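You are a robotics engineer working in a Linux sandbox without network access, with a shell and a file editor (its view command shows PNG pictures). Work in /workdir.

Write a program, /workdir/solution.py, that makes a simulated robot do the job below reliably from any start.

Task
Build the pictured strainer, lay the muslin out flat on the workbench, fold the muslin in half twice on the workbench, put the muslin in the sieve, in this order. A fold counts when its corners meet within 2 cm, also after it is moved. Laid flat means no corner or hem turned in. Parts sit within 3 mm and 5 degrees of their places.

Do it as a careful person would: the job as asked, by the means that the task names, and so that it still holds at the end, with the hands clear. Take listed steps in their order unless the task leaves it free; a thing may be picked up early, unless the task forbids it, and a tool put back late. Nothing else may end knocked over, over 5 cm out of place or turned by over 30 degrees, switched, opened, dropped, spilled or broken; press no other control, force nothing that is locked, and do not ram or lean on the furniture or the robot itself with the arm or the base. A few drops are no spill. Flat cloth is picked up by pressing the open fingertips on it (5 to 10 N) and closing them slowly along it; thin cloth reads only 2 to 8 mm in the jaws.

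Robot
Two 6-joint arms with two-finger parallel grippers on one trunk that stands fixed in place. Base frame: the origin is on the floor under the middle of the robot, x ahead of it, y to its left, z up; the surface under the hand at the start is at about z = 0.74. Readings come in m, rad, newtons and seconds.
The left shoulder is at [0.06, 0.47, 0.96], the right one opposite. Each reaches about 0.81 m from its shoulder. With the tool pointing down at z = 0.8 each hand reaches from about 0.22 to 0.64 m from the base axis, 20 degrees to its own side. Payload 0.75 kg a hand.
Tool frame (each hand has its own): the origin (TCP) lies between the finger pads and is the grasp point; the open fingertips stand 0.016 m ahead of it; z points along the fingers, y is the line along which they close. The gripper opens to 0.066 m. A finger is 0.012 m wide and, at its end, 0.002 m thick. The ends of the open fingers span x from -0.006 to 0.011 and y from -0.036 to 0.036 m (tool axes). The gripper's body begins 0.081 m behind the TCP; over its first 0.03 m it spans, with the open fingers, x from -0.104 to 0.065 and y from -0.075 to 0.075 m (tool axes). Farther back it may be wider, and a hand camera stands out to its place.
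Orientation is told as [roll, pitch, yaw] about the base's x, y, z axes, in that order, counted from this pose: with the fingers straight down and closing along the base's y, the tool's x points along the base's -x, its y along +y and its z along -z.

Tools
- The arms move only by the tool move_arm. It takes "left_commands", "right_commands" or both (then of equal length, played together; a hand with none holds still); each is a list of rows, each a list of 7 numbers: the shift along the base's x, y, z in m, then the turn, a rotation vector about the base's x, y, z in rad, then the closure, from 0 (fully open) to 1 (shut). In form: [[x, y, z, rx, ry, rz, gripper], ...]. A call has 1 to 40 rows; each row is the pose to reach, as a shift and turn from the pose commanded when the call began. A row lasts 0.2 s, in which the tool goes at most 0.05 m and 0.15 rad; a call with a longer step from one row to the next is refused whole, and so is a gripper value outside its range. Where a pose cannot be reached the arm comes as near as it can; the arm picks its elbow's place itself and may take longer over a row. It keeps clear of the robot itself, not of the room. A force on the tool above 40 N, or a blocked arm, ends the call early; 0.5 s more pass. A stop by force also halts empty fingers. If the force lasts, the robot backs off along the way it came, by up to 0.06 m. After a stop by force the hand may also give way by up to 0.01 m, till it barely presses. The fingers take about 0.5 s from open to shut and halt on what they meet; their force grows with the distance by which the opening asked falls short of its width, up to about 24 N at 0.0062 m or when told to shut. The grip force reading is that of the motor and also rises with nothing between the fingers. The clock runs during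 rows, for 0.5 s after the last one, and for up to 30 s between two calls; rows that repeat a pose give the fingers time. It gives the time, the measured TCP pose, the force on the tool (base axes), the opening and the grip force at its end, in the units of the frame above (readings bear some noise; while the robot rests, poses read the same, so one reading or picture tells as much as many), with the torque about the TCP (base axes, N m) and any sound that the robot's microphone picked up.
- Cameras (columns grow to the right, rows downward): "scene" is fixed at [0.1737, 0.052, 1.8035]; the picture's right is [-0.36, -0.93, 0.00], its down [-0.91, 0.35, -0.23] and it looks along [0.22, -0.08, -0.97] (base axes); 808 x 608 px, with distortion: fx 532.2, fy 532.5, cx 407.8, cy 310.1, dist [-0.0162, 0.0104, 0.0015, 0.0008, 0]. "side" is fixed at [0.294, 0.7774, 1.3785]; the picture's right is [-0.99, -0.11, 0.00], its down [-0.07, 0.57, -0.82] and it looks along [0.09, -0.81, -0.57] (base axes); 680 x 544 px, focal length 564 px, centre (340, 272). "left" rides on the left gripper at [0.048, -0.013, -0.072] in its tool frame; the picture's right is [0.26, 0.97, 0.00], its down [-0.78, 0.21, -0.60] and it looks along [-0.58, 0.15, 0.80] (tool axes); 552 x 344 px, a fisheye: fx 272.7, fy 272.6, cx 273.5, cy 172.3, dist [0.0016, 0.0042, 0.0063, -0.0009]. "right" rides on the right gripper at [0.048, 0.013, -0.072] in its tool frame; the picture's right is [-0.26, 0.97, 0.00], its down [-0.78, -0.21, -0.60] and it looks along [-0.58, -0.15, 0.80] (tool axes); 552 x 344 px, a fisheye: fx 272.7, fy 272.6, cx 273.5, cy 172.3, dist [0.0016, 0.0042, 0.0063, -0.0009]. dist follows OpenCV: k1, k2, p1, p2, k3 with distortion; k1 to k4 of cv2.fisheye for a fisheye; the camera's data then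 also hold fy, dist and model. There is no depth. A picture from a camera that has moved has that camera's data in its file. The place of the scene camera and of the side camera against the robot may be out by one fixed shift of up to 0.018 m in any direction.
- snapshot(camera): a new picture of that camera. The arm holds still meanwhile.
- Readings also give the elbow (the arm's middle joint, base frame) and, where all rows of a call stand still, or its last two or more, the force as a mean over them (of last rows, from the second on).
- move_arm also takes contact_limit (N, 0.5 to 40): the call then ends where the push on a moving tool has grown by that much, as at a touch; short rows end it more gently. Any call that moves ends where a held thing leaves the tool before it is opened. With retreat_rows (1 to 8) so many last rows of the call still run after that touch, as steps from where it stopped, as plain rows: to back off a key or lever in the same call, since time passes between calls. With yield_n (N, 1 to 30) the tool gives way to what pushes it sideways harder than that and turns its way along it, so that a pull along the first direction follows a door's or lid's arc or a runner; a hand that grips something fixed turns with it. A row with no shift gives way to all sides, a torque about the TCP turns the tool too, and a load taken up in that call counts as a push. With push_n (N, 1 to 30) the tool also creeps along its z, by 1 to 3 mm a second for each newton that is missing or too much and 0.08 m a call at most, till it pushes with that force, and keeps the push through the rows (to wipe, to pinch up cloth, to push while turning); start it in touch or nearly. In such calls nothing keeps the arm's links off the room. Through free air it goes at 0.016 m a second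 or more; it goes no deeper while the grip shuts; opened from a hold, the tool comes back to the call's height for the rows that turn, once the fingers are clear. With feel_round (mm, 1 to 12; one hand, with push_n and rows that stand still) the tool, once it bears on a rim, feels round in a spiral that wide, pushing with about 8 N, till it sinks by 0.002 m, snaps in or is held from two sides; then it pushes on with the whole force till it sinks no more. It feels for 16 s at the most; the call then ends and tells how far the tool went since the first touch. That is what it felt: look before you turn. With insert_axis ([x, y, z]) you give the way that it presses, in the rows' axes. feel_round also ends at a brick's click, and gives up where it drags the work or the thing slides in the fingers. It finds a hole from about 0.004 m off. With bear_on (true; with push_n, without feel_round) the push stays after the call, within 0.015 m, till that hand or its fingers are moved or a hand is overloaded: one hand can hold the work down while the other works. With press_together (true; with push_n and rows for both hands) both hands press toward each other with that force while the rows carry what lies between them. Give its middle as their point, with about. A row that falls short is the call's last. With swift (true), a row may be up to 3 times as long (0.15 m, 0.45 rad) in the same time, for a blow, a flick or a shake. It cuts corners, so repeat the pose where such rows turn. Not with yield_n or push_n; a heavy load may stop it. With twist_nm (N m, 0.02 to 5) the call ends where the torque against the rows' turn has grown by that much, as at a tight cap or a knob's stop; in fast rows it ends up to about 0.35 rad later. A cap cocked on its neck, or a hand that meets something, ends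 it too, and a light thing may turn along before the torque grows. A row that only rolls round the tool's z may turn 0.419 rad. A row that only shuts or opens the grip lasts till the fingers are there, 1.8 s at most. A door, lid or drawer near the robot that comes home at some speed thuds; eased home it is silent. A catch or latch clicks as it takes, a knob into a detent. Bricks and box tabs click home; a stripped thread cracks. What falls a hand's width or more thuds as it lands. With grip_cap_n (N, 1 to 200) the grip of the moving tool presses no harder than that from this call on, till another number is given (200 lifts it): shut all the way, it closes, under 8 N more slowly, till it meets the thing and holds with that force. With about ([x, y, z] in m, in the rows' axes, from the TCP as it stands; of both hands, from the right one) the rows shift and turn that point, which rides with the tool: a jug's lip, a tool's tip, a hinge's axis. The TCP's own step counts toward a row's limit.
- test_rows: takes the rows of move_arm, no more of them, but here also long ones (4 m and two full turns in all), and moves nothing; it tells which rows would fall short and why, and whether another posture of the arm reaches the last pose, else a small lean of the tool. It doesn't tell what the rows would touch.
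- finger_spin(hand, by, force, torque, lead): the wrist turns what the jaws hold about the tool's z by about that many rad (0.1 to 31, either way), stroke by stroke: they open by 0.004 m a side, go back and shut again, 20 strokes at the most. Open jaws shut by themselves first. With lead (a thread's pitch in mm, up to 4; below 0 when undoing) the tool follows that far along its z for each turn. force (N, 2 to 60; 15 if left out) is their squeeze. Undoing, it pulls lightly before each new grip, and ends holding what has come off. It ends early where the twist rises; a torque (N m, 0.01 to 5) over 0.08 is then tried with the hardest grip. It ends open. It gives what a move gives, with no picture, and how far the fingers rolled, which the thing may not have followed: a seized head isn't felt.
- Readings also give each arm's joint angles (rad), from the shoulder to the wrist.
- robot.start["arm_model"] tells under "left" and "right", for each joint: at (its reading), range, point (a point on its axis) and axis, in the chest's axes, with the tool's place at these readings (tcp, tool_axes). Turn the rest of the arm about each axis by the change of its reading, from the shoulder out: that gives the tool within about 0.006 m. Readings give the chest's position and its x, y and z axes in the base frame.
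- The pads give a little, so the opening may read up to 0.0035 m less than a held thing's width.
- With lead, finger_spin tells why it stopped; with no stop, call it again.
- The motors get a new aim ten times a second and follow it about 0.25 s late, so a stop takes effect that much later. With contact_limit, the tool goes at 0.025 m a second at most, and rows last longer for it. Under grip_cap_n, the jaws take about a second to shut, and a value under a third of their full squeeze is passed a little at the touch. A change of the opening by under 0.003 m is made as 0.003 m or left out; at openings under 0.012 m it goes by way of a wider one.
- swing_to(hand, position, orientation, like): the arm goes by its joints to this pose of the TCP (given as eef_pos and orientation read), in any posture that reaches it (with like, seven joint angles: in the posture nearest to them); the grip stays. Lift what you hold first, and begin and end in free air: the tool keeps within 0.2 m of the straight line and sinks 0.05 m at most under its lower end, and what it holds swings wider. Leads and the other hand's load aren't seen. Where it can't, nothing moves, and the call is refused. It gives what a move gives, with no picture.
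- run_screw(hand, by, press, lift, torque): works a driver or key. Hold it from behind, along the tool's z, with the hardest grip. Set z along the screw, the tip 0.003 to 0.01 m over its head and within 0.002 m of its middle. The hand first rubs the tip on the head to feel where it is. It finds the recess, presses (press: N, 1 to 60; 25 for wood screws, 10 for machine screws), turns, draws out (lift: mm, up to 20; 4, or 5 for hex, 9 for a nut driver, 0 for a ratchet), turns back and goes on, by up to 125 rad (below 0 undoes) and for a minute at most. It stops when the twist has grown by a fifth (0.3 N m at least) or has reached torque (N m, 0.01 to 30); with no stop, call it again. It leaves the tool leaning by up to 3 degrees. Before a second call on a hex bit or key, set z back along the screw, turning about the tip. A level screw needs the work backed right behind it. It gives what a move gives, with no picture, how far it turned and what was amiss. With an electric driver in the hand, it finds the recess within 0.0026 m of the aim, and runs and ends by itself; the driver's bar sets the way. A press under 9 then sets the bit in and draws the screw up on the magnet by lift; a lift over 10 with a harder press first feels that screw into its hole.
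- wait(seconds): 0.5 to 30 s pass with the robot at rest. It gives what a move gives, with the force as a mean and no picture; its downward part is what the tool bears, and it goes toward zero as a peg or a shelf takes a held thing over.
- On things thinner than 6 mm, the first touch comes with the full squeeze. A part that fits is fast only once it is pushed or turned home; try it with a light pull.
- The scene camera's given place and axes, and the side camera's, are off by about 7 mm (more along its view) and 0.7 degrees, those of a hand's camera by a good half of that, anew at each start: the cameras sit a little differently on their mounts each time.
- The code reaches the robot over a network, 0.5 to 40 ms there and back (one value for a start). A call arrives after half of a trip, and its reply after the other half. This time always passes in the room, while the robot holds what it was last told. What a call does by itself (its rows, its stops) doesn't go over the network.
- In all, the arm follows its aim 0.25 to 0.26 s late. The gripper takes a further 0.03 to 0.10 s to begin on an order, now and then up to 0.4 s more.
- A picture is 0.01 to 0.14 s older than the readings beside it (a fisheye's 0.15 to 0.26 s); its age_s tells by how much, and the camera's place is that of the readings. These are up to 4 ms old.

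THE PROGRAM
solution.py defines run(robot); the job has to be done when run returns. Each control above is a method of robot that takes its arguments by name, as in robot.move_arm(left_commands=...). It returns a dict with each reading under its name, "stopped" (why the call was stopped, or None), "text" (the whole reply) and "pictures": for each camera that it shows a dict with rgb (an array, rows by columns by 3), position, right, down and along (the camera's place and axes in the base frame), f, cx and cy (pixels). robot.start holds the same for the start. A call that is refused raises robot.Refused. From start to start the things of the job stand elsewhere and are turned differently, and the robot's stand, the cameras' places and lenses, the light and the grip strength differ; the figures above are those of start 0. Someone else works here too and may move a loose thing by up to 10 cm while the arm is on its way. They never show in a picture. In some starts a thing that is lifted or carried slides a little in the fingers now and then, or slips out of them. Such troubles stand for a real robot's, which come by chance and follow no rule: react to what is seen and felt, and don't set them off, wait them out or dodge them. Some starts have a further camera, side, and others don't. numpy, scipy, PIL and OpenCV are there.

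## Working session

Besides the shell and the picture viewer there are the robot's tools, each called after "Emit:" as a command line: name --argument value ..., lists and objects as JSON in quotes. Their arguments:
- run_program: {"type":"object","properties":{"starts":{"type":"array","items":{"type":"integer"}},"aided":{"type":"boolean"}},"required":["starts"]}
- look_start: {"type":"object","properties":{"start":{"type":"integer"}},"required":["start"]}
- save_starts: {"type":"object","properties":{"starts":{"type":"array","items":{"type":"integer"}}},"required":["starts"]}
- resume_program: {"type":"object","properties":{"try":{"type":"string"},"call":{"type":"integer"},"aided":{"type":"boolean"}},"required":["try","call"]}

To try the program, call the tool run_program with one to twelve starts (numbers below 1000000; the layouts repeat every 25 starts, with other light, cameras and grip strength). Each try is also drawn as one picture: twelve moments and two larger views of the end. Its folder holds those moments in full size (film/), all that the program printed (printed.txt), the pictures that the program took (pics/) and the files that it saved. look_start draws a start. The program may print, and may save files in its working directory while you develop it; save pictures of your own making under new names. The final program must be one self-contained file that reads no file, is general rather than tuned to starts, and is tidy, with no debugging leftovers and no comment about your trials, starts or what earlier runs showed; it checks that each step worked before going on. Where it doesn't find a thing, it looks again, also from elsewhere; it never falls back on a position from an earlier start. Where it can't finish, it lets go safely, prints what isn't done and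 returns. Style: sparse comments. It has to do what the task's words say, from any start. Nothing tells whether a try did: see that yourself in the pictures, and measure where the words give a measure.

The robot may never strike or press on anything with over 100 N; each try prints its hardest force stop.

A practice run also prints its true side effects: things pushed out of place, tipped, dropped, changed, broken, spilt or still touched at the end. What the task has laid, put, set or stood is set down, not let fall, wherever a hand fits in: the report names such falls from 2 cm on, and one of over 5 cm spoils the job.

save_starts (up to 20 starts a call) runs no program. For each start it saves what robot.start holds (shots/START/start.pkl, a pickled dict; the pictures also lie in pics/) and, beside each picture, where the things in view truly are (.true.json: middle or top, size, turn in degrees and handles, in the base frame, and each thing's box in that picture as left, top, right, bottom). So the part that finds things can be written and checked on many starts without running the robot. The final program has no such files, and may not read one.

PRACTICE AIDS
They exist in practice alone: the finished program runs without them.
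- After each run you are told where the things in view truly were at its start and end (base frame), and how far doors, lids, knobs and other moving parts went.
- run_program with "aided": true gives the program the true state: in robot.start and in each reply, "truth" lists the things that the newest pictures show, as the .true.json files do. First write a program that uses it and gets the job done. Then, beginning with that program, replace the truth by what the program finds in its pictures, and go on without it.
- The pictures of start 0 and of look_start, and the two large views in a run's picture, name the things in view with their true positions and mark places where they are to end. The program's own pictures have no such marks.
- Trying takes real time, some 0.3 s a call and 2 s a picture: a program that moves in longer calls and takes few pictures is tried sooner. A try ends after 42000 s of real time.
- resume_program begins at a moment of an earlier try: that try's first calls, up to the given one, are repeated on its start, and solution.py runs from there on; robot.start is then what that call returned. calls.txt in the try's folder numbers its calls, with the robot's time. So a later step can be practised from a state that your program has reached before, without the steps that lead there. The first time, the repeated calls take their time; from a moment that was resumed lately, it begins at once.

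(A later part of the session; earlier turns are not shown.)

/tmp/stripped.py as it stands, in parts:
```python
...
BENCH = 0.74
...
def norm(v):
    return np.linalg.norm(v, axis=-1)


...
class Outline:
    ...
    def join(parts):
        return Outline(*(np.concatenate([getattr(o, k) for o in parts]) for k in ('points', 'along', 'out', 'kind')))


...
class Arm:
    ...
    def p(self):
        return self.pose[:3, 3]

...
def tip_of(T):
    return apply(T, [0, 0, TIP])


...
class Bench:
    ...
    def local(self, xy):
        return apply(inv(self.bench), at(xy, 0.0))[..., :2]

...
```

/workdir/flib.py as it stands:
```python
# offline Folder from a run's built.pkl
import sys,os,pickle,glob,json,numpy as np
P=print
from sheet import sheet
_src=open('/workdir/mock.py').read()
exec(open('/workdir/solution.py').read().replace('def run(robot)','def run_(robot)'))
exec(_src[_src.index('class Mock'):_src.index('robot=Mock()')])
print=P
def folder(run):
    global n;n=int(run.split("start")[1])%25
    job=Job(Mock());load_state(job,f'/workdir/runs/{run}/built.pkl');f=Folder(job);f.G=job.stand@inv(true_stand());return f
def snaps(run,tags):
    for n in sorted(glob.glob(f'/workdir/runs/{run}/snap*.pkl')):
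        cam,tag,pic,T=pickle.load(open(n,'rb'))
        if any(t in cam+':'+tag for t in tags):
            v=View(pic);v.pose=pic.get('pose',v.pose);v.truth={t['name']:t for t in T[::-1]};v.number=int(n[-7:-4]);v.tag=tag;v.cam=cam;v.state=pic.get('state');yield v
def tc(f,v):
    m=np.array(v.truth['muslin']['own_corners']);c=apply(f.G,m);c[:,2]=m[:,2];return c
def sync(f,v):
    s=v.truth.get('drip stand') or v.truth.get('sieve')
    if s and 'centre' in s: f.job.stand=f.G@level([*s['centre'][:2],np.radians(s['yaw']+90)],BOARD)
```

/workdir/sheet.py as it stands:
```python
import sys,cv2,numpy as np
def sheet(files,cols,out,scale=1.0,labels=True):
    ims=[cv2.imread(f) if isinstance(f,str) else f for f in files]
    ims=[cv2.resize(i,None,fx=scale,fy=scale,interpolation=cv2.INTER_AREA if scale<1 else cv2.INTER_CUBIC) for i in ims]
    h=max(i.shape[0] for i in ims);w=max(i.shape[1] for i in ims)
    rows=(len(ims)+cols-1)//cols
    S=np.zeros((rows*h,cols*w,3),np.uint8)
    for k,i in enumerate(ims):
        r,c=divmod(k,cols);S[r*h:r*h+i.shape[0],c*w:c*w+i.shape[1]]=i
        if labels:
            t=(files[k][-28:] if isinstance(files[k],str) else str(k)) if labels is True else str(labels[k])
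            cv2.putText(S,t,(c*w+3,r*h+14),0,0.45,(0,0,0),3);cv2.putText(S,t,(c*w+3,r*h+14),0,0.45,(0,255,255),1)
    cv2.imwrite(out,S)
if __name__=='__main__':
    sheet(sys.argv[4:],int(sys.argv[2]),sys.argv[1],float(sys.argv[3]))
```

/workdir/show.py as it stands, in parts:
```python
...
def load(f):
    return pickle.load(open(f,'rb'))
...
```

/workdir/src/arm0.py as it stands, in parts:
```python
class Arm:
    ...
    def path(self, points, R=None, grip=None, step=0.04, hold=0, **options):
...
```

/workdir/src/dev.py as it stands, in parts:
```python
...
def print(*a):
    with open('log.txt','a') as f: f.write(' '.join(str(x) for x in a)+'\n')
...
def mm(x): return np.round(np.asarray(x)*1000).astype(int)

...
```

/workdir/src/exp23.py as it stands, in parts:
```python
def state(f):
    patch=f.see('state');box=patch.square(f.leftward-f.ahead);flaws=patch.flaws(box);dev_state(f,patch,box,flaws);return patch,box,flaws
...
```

```bash
cd /workdir && cat src/cloth.py
```

```text
SIDE = 0.272


def cross(a, b):
    return a[..., 0] * b[..., 1] - a[..., 1] * b[..., 0]


def turned(v, a):
    return v @ spin(2, a)[:2, :2].T


def line_through(points):
    fit = cv2.fitLine(np.float32(points * 1000), cv2.DIST_L1, 0, 0.01, 0.01).ravel().astype(float)
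    return fit[2:] / 1000, fit[:2]


def meeting(first, second):
    (p, d), (q, e) = first, second
    return p + d * cross(q - p, e) / (cross(d, e) or 1e-9)


def creamy(view):
    """How much each pixel looks like the muslin rather than the bench, the wood or the robot."""
    a, b, light = tints(view).transpose(2, 0, 1)
    return ramp(a, 0.04, 0.18) * ramp(a - 0.5 * b, 0.44, 0.36) * ramp(light - 3 * b, -1.1, -0.7)


def green(view):
    return ramp(tints(view)[..., 0], 0.13, 0.07)


def largest(mask):
    labels, n = ndimage.label(cv2.morphologyEx(mask.astype(np.uint8), cv2.MORPH_OPEN, np.ones((3, 3), np.uint8)))
    return ndimage.binary_fill_holes(labels == 1 + np.argmax(np.bincount(labels.ravel())[1:])) if n else None


class Corner:
    """A point of a silhouette, the direction into the cloth, the outline's turn there, and the slant at which to pinch it."""

    def __init__(self, p, inward, turn=np.pi / 2, slant=0.0):
        self.p, self.inward, self.turn, self.slant = p, inward, turn, slant

    def slanted(self, slant):
        return Corner(self.p, self.inward, self.turn, slant)


class Patch:
    """The muslin's silhouette, as an anticlockwise line of points a millimetre apart; free marks those beside bare bench."""

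    def __init__(self, plan, mask, bare):
        self.plan, self.mask, self.bare, self.area = plan, np.float32(mask), np.float32(bare * ~mask), mask.sum() * plan.step ** 2
        self.middle = plan.world(np.argwhere(mask).mean(0)[::-1])
        rim = max(cv2.findContours(mask.astype(np.uint8), cv2.RETR_EXTERNAL, cv2.CHAIN_APPROX_NONE)[0], key=len)[:, 0]
        rim = ndimage.gaussian_filter1d(plan.world(rim), 1.5, axis=0, mode='wrap')
        rim = rim if cross(rim, np.roll(rim, -1, 0)).sum() > 0 else rim[::-1]
        rim = np.vstack([rim, rim[:1]])
        run = np.r_[0, np.cumsum(norm(np.diff(rim, axis=0)))]
        self.rim = np.stack([np.interp(np.arange(0, run[-1], 0.001), run, rim[:, k]) for k in (0, 1)], -1)
        self.along = unit(np.roll(self.rim, -4, 0) - np.roll(self.rim, 4, 0))
        outside = self.rim + 0.005 * self.along[:, ::-1] * [1, -1]
        self.free = sample(self.bare, plan.cell(outside)[None], cv2.BORDER_CONSTANT)[0] > 0.5

    def corners(self, n=15, least=0.5):
        back, ahead = np.roll(self.rim, n, 0) - self.rim, np.roll(self.rim, -n, 0) - self.rim
        turn = np.arctan2(cross(-back, ahead), np.sum(-back * ahead, -1))
        peaks = np.flatnonzero((turn == ndimage.maximum_filter1d(turn, 2 * n - 5, mode='wrap')) & (turn > least))
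        return [Corner(self.rim[i], unit(unit(back[i]) + unit(ahead[i])), turn[i]) for i in peaks]

    def edge(self, a, b, reach, trim=0.15):
        """The points of the outline that run along the middle of a line."""
        way = unit(b - a)
        share = (self.rim - a) @ way / norm(b - a)
        return self.rim[self.free & (np.abs(share - 0.5) < 0.5 - trim) & (np.abs(cross(way, self.rim - a)) < reach) & (self.along @ way > 0.8)]

    def quad(self, first):
        """Where the four sides would meet if they ran on straight, anticlockwise from the corner that lies furthest one way."""
        box = cv2.boxPoints(cv2.minAreaRect(np.float32(self.rim * 1000))).astype(float) / 1000
        box = box if cross(box[1] - box[0], box[2] - box[1]) > 0 else box[::-1]
        box, lines = np.roll(box, -np.argmax(box @ first), 0), []
        for a, b in zip(box, np.roll(box, -1, 0)):
            points = self.edge(a, b, 0.05)
            lines.append(line_through(points if len(points) > 30 else np.array([a, b])))
        return np.array([meeting(lines[k], lines[k - 1]) for k in range(4)])

    def square(self, first):
        """The square that the cloth would fill if it lay flat, anticlockwise from the corner that lies furthest one way."""
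        rim, out = self.rim[::3], self.along[::3, ::-1] * [1, -1]

        def place(axis):
            s = rim @ axis
            ends = s.min() + SIDE / 2, s.max() - SIDE / 2
            middles = np.arange(min(ends) - 0.02, max(ends) + 0.02, 0.002)
            beyond = np.abs(s - middles[:, None]) - SIDE / 2
            score = np.sum((np.abs(out @ axis) > 0.97) * (1 - 0.2 * out @ first) * np.exp(-(beyond / 0.004) ** 2) - (beyond > 0.007), 1)
            return score.max(), middles[np.argmax(score)] * axis

        angles = np.radians(np.arange(180))
        scores, middles = zip(*map(place, toward(angles).T))
        k = np.argmax(np.add(scores[:90], scores[90:]))
        middle, axes = middles[k] + middles[k + 90], SIDE / 2 * toward(angles[[k, k + 90]]).T

        def shape(x):
            return np.array([[1 + x[3], x[5] + x[2]], [x[5] - x[2], 1 + x[4]]]) @ axes

        def beyond(x):
            return (np.abs((rim - middle - x[:2]) @ inv(shape(x))).max(1) - 1) * SIDE / 2

        x, _ = solve(beyond, np.zeros(6), [0.01, 0.01, 0.05, 0.01, 0.01, 0.006], np.full(len(rim), 8e3), 0.005)
        box = middle + x[:2] + np.array([[1, 1], [-1, 1], [-1, -1], [1, -1]]) @ shape(x)
        return np.roll(box, -np.argmax(box @ first), 0)

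    def align(self, box, reach, turn=1e-4, sides=(0, 1, 2, 3)):
        """A box moved so that some of its sides lie on the outline."""
        rows, misses, middle = [np.zeros(3)], [0.0], box.mean(0)
        for k in sides:
            points, normal = self.edge(box[k], box[k - 3], reach, 0.07), turned(unit(box[k - 3] - box[k]), np.pi / 2)
            rows += [[*normal, cross(p - middle, normal)] for p in points]
            misses += list((points - box[k]) @ normal)
        x, rows = np.zeros(3), np.array(rows)
        for scale in (reach, 0.005):
            x, _ = solve(lambda x: rows @ x - misses, x, [reach / 2, reach / 2, turn], np.full(len(rows), 2e4), scale)
        return middle + x[:2] + turned(box - middle, x[2])

    def flaws(self, box, reach=SIDE / 2):
        """For each corner of a box, the side of a square as large as what the cloth lacks or has too much near it."""
        cells = np.stack(np.meshgrid(*[np.arange(-0.02, reach, 0.001)] * 2), -1)
        depth, out = cells.min(-1), []
        for k, p in enumerate(box):
            sides = box[[k - 1, k - 3]] - p
            filled, bare = (sample(layer, self.plan.cell(p + cells @ unit(sides))) for layer in (self.mask, self.bare))
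            wrong = bare * (depth > 0.003 + 0.02 * cells.max(-1)) + filled * (depth < -0.005)
            out.append(0.001 * np.sqrt(np.sum(wrong * np.all(cells < norm(sides) / 2, -1))))
        return np.array(out)

    def tip(self, p, inward):
        """The outermost point of the outline along a line through p."""
        return Corner(self.rim[np.argmin((self.rim - p) @ inward + 0.7 * np.abs(cross(inward, self.rim - p)))], inward)

    def tips(self, quad):
        return [self.tip(p, unit(unit(quad[k - 1] - p) + unit(quad[k - 3] - p))) for k, p in enumerate(quad)]

    def bluntness(self, corner):
        """How far a corner stays short of where the hems on either side of it would meet."""
        around = np.roll(self.rim, -np.argmin(norm(self.rim - corner.p)), 0)
        return (corner.p - meeting(line_through(around[18:50]), line_through(around[-50:-18]))) @ corner.inward

    def confirm(self, corner, reach):
        """A corner from another picture, as this one has it if it shows it well."""
        seen = self.tip(corner.p, corner.inward)
        around = np.argmin(norm(self.rim - seen.p)) + np.arange(-5, 6)
        clear = norm(seen.p - corner.p) < reach and self.free[around % len(self.free)].mean() > 0.7
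        return Corner(seen.p, corner.inward, corner.turn, corner.slant) if clear else corner
```

```bash
cd /workdir && cat vv.py st.py pv.py; python3 vv.py 4 left:held,right:held,scene:raw1 077_start51 077_start59 077_start66
```

```text
# vv.py cols tags RUNNO[_startN].. : crops around the cloth
from flib import *
ims=[];lab=[]
for n in sys.argv[3:]:
  for r in sorted(glob.glob(f'/workdir/runs/{n}*')):
    for v in snaps(os.path.basename(r),sys.argv[2].split(',')):
        if v.cam in('left','right'): im=v.rgb[::-1,::-1,::-1][90:,60:-60].copy()
        else:
            u=v.project(np.array(v.truth['muslin']['centre']));k=1.3 if v.cam=='side' else 1.15;x,y=int(u[0]-85*k),int(u[1]-50*k);im=cv2.resize(v.rgb[y:y+int(100*k),x:x+int(170*k),::-1],(432,254),interpolation=cv2.INTER_CUBIC)
        g=cv2.GaussianBlur(im.astype(float),(0,0),.8 if v.cam[0]!='s' else 1.6);im=np.uint8(np.clip(g+1.2*(g-cv2.GaussianBlur(g,(0,0),10)),0,255))
        ims.append(im);lab.append(f'{n[:3]} {r.split("start")[1]} {v.number} {v.tag}')
c=int(sys.argv[1]);sheet(ims,c,'/workdir/v/a.png',min(1.1,3.6/c),lab)
# st.py cols scale RUN:n,n|tag,.. ... : bench-frame plan views of scene snaps with true corners
from flib import *
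ims=[];lab=[]
for arg in sys.argv[3:]:
    run,ns=arg.split(':');f=folder(run)
    tags=[t for t in ns.split(',') if not t.isdigit()];nums=[int(t) for t in ns.split(',') if t.isdigit()]
    for v in snaps(run,['scene:']):
        if v.number not in nums and v.tag not in tags: continue
        u,w=np.mgrid[.16:-.28:-.001,-.08:-.56:-.001];im=sample(v.rgb,v.project(at(f.world(np.stack([u,w],-1)),BENCH+.003)))[...,::-1].copy()
        g=im.astype(float);im=np.uint8(np.clip(g+2.0*(g-cv2.GaussianBlur(g,(0,0),6)),0,255)*.9)
        if 'muslin' in v.truth:
            for c in tc(f,v):
                a,b=f.local(c[:2]);cv2.circle(im,(int((-.08-b)*1000),int((.16-a)*1000)),3,(0,0,255),-1)
        ims.append(im);lab.append(f'{run[9:]} {v.number} {v.tag}')
sheet(ims,int(sys.argv[1]),'/workdir/v/a.png',float(sys.argv[2]),lab)
# pv.py cols scale RUN:n,n,...
import sys,pickle
from sheet import sheet
ims=[];lab=[]
for a in sys.argv[3:]:
    run,ns=a.split(':')
    for n in ns.split(','):
        cam,tag,pic,T=pickle.load(open(f'/workdir/runs/{run}/snap{int(n):03d}.pkl','rb'));ims.append(pic['rgb'][...,::-1].copy());lab.append(f'{run[:3]} {run[9:]} {n} {tag}')
sheet(ims,int(sys.argv[1]),'/workdir/v/a.png',float(sys.argv[2]),lab)
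```

View /workdir/v/a.png

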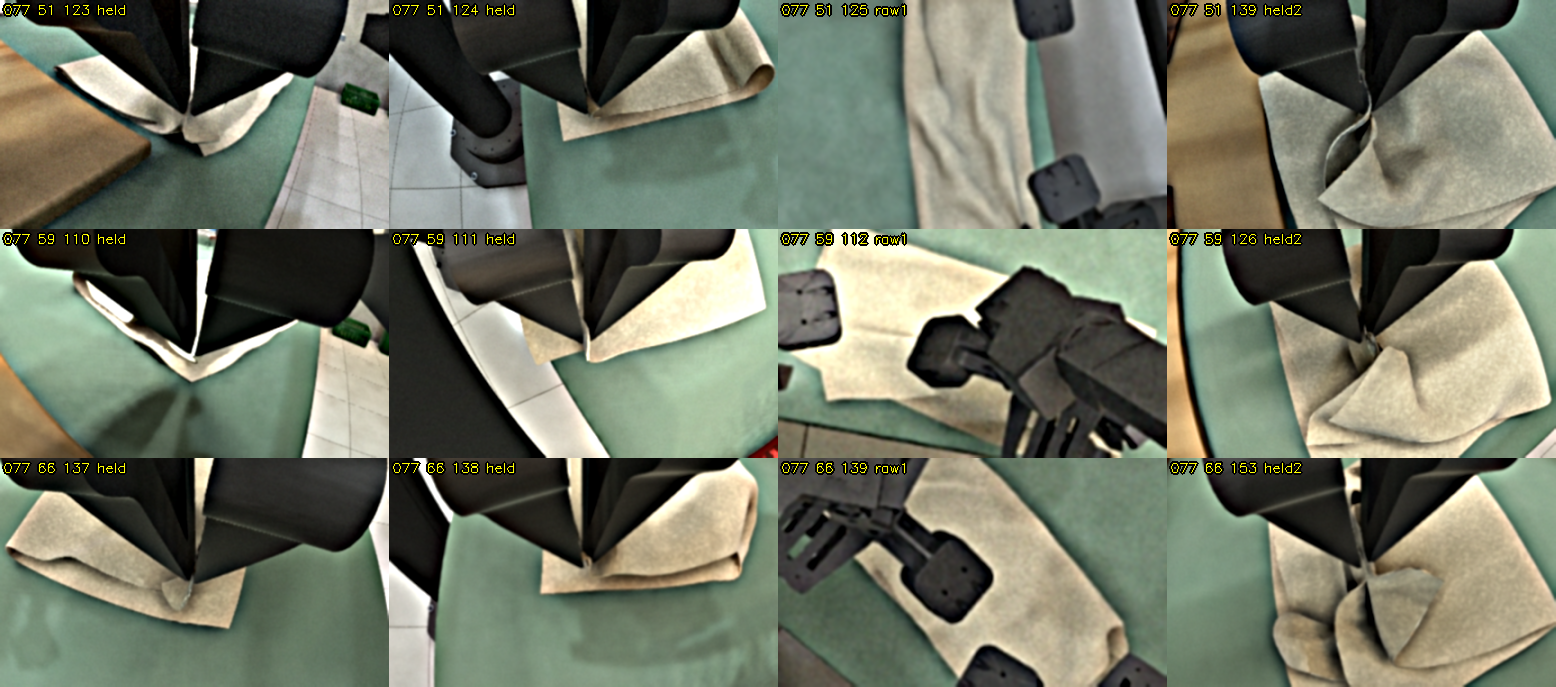

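```bash
cd /workdir && cat > first.py <<'EOF'
# first.py RUNNO tag: args for st.py with the first scene snap of a tag in each run
import sys,glob,pickle,os
out=[]
for r in sorted(glob.glob(f'/workdir/runs/{sys.argv[1]}_start*')):
    for n in sorted(glob.glob(r+'/snap*.pkl')):
        cam,tag,pic,T=pickle.load(open(n,'rb'))
        if cam=='scene' and tag==sys.argv[2]: out.append(f'{os.path.basename(r)}:{int(n[-7:-4])}');break
print(*out)
EOF
python3 st.py 5 0.66 $(python3 first.py 077 folded) $(python3 first.py 076 folded); grep -h -E "land|held |RAW1" runs/077_start{51,59,66}/log.txt
```

```text
  land False
  land [-2 -1]
  land False
  land [-1  0]
  held l [ -8  12 -17] [-15  18  -4] r [ -9  -8 -11] [ 9 -7 14]
RAW1 410 L [-14   6] R [-21  27] z [1 9 6 1] # 125
  land False
  land [-12  -7]
  land [ 8 -8]
  land [-17  -1]
  held l [  1   1 -13] [ 3  1 -1] r [-25  -8 -14] [  6 -11  16]
RAW1 376 L [-34 -37] R [ 16 -10] z [1 5 8 1] # 112
   STOP 342.6 stroke<pinch<take<spread<fla in row 2 (right hand): the held thing left t
  land [ 1 -1]
  land [-2 -2]
  land [0 2]
  land [-3 -3]
  held l [-15  16 -18] [ 3 11 -2] r [-19 -11 -12] [ 2 -5 -2]
RAW1 514 L [25 -4] R [ 0 48] z [1 2 1 1] # 139
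```

View /workdir/v/a.png

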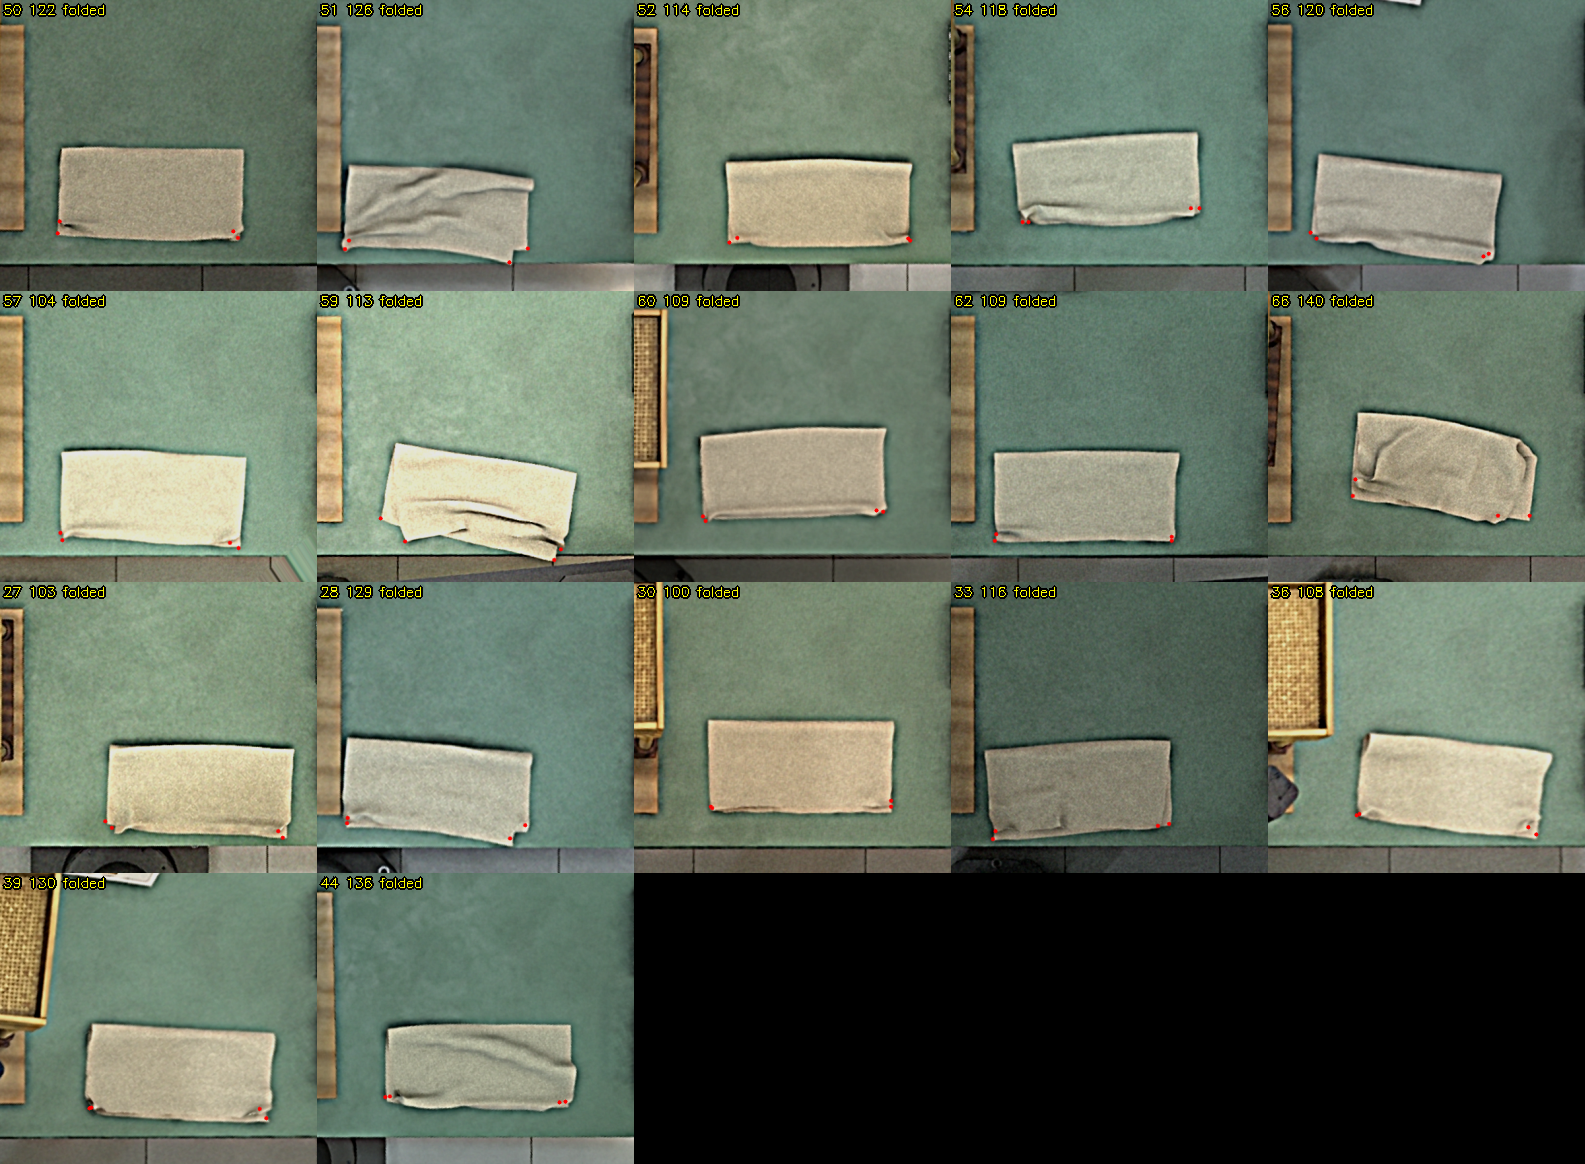

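```bash
cd /workdir && cat > t86.py <<'EOF'
from flib import *
for run in sys.argv[1:]:
    f=folder(run);P(run)
    S=list(snaps(run,[':']));k=[i for i,v in enumerate(S) if v.tag=='raw1'][0];j=max(i for i in range(k) if S[i].tag=='half')
    c=tc(f,S[j]);o=np.argsort(c[:,2]);lo=o[:2][np.argsort(-c[o[:2],1])];hi=o[2:][np.argsort(-c[o[2:],1])];o=[lo[0],hi[0],lo[1],hi[1]]
    for v in S[j:k+2]:
        if v.cam=='left' or 'muslin' not in v.truth: continue
        c=tc(f,v)[o];L=lambda p:str(mm([*(f.local(p[:2])-f.local(f.home)),p[2]-BENCH])).ljust(16)
        tl,tr=[tip_of(v.state[n]['pose']) for n in('left','right')]
        P(' ',v.number,v.tag.ljust(6),'Llo',L(c[0]),'Lhi',L(c[1]),'hand',L(tl),'| Rlo',L(c[2]),'Rhi',L(c[3]),'hand',L(tr),'span',mm(norm(tl-tr)))
EOF
python3 t86.py 077_start51 077_start59 077_start66 076_start28 077_start56 077_start62 077_start52
```

```text
077_start51
  118 half   Llo [17 10  1]       Lhi [127   3 102]    hand [140 -13 110]    | Rlo [  -2 -258    1] Rhi [ 147 -265  130] hand [ 142 -251  117] span 238
  120 land   Llo [17 10  1]       Lhi [41 14 54]       hand [56  2 54]       | Rlo [  -2 -258    1] Rhi [  47 -258   62] hand [  41 -246   47] span 248
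  122 land   Llo [17 10  1]       Lhi [19 15 31]       hand [33  3 28]       | Rlo [  -2 -258    1] Rhi [  25 -258   35] hand [  18 -246   22] span 249
  124 held   Llo [12 13  0]       Lhi [ 5 18 13]       hand [21  5 17]       | Rlo [  -1 -258    1] Rhi [  17 -258   26] hand [   9 -245   12] span 251
  125 raw1   Llo [12 14  1]       Lhi [-2 20  9]       hand [13  6 52]       | Rlo [   0 -257    1] Rhi [ -22 -230    6] hand [  -9 -250   50] span 256
  126 folded Llo [12 14  1]       Lhi [-2 20  9]       hand [-30 254 250]    | Rlo [   0 -257    1] Rhi [ -22 -230    6] hand [  63 -441  248] span 701
077_start59
  105 half   Llo [  1 -20   1]    Lhi [137  -6 148]    hand [135 -11 150]    | Rlo [   8 -290    1] Rhi [ 138 -269  133] hand [ 138 -261  116] span 252
  107 land   Llo [  9 -25   1]    Lhi [ 53 -23  49]    hand [ 54 -26  51]    | Rlo [  -5 -296    1] Rhi [  47 -291   65] hand [  50 -281   49] span 255
  109 land   Llo [ 15 -28   1]    Lhi [ 31 -26  24]    hand [ 31 -29  26]    | Rlo [ -21 -296    1] Rhi [  16 -297   41] hand [  17 -287   25] span 258
  111 held   Llo [ 22 -30   1]    Lhi [ 24 -31  13]    hand [ 24 -33  14]    | Rlo [ -37 -296    1] Rhi [  -6 -299   31] hand [  -7 -290   15] span 259
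  112 raw1   Llo [ 23 -35   1]    Lhi [-11 -71   5]    hand [ 15 -30  46]    | Rlo [ -39 -297    1] Rhi [ -23 -308    8] hand [ -26 -288   55] span 261
  113 folded Llo [ 23 -35   1]    Lhi [-11 -71   5]    hand [-37 259 248]    | Rlo [ -39 -297    1] Rhi [ -23 -308    8] hand [  52 -440  247] span 705
077_start66
  132 half   Llo [65  3  1]       Lhi [144  -8 136]    hand [142 -18 140]    | Rlo [  49 -266    1] Rhi [ 144 -261  128] hand [ 142 -256  131] span 238
  134 land   Llo [65  2  1]       Lhi [116  -7  60]    hand [112 -18  62]    | Rlo [  43 -268    1] Rhi [  89 -260   46] hand [  87 -256   49] span 240
  136 land   Llo [65  1  1]       Lhi [96 -6 28]       hand [ 93 -18  30]    | Rlo [  38 -269    1] Rhi [  66 -262   21] hand [  64 -257   23] span 241
  138 held   Llo [65  1  1]       Lhi [83 -5 17]       hand [ 80 -16  19]    | Rlo [  35 -269    1] Rhi [  55 -262   11] hand [  54 -258   13] span 243
  139 raw1   Llo [65  2  1]       Lhi [90 -2  2]       hand [ 75 -11  60]    | Rlo [  35 -267    1] Rhi [  36 -219    1] hand [  38 -264   49] span 256
  140 folded Llo [65  2  1]       Lhi [90 -2  2]       hand [-33 324 248]    | Rlo [  35 -267    1] Rhi [  36 -219    1] hand [  65 -374  247] span 705
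076_start28
  121 half   Llo [22 14  1]       Lhi [130 -11 118]    hand [140 -24 123]    | Rlo [   4 -256    1] Rhi [ 144 -270  152] hand [ 140 -259  141] span 236
  123 land   Llo [18 14  1]       Lhi [47  5 53]       hand [57 -9 50]       | Rlo [   6 -256    1] Rhi [  46 -261   59] hand [  41 -250   47] span 242
  125 land   Llo [16 15  1]       Lhi [27  8 29]       hand [38 -6 26]       | Rlo [   6 -256    1] Rhi [  28 -258   34] hand [  23 -247   22] span 241
  127 held   Llo [12 15  1]       Lhi [15  9 20]       hand [26 -4 18]       | Rlo [   6 -256    1] Rhi [  21 -260   23] hand [  16 -248   12] span 244
  128 raw1   Llo [11 16  1]       Lhi [19 15 18]       hand [17 -1 53]       | Rlo [   8 -254    2] Rhi [ -12 -231   11] hand [   3 -253   53] span 252
  129 folded Llo [11 16  1]       Lhi [19 15 18]       hand [-29 255 248]    | Rlo [   8 -254    2] Rhi [ -12 -231   11] hand [  64 -442  247] span 704
077_start56
  112 half   Llo [19  1  1]       Lhi [140  -2 127]    hand [141 -12 133]    | Rlo [   4 -269    1] Rhi [ 143 -260  135] hand [ 144 -260  136] span 249
  114 land   Llo [19  1  1]       Lhi [69 -1 47]       hand [ 69 -12  53]    | Rlo [   4 -269    1] Rhi [  45 -264   47] hand [  47 -265   47] span 254
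  116 land   Llo [19  1  1]       Lhi [47 -1 17]       hand [ 48 -11  23]    | Rlo [  -2 -271    1] Rhi [  26 -266   24] hand [  27 -265   24] span 255
  118 held   Llo [23  3  1]       Lhi [33  2  8]       hand [33 -8 14]       | Rlo [  -7 -270    1] Rhi [  14 -266   12] hand [  15 -265   12] span 258
  119 raw1   Llo [24 -2  1]       Lhi [ 15 -12   1]    hand [21 -6 48]       | Rlo [  -8 -273    1] Rhi [ -13 -264    1] hand [  -3 -268   48] span 263
  120 folded Llo [24 -2  1]       Lhi [ 15 -12   1]    hand [-32 253 249]    | Rlo [  -8 -273    1] Rhi [ -13 -264    1] hand [  64 -438  249] span 697
077_start62
  101 half   Llo [-1 -4  9]       Lhi [139  -6 121]    hand [139 -14 125]    | Rlo [   3 -273    5] Rhi [ 141 -266  135] hand [ 141 -258  129] span 244
  103 land   Llo [-2 -5  9]       Lhi [50 -8 49]       hand [ 51 -16  52]    | Rlo [   4 -273    5] Rhi [  48 -273   54] hand [  48 -267   48] span 250
  105 land   Llo [-2 -5  9]       Lhi [27 -5 19]       hand [ 27 -14  22]    | Rlo [   3 -273    5] Rhi [  26 -272   28] hand [  26 -265   22] span 251
  107 held   Llo [-2 -5  9]       Lhi [19 -7 11]       hand [ 19 -15  14]    | Rlo [   3 -273    1] Rhi [  21 -273   18] hand [  20 -266   12] span 251
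  108 raw1   Llo [-2 -5  9]       Lhi [ 7 -7  3]       hand [  4 -13  54]    | Rlo [   3 -273    4] Rhi [  -3 -272    4] hand [   4 -266   50] span 253
  109 folded Llo [-2 -5  9]       Lhi [ 7 -7  3]       hand [-34 252 252]    | Rlo [   3 -273    4] Rhi [  -3 -272    4] hand [  66 -438  251] span 697
077_start52
  106 half   Llo [13  0  1]       Lhi [141  -9 127]    hand [142 -15 127]    | Rlo [  15 -269   12] Rhi [ 142 -262  132] hand [ 141 -259  132] span 244
  108 land   Llo [12  0  1]       Lhi [62 -3 47]       hand [63 -9 47]       | Rlo [  15 -270   12] Rhi [  53 -259   48] hand [  53 -257   48] span 247
  110 land   Llo [12  1  1]       Lhi [42 -2 23]       hand [43 -8 23]       | Rlo [  15 -270   11] Rhi [  34 -261   23] hand [  34 -257   23] span 250
  112 held   Llo [8 2 1]          Lhi [30  0 12]       hand [31 -7 11]       | Rlo [  12 -272    4] Rhi [  27 -260   12] hand [  27 -257   12] span 250
  113 raw1   Llo [9 1 1]          Lhi [ 15 -10   2]    hand [19 -4 50]       | Rlo [  12 -272    1] Rhi [  15 -270   13] hand [  13 -259   53] span 255
  114 folded Llo [9 1 1]          Lhi [ 15 -10   2]    hand [-34 339 251]    | Rlo [  12 -272    1] Rhi [  15 -270   13] hand [  64 -356  252] span 701
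```

```bash
cd /workdir && cat > lastof.py <<'EOF'
# lastof.py tag before RUN..: last scene snap of a tag before the first snap tagged 'before'
import sys,glob,pickle,os
out=[]
for r in sys.argv[3:]:
    k={}
    for n in sorted(glob.glob(f'/workdir/runs/{r}/snap*.pkl')):
        cam,tag,pic,T=pickle.load(open(n,'rb'))
        if cam=='scene' and tag in sys.argv[1].split(','): k[tag]=int(n[-7:-4])
        if tag==sys.argv[2]: break
    if k: out.append(f'{r}:'+','.join(map(str,k.values())))
print(*out)
EOF
python3 st.py 6 0.56 $(python3 lastof.py state,half,folded folded 077_start{51,59,66,56,62,52} 076_start{28,44})
```

```text
(no output)
```

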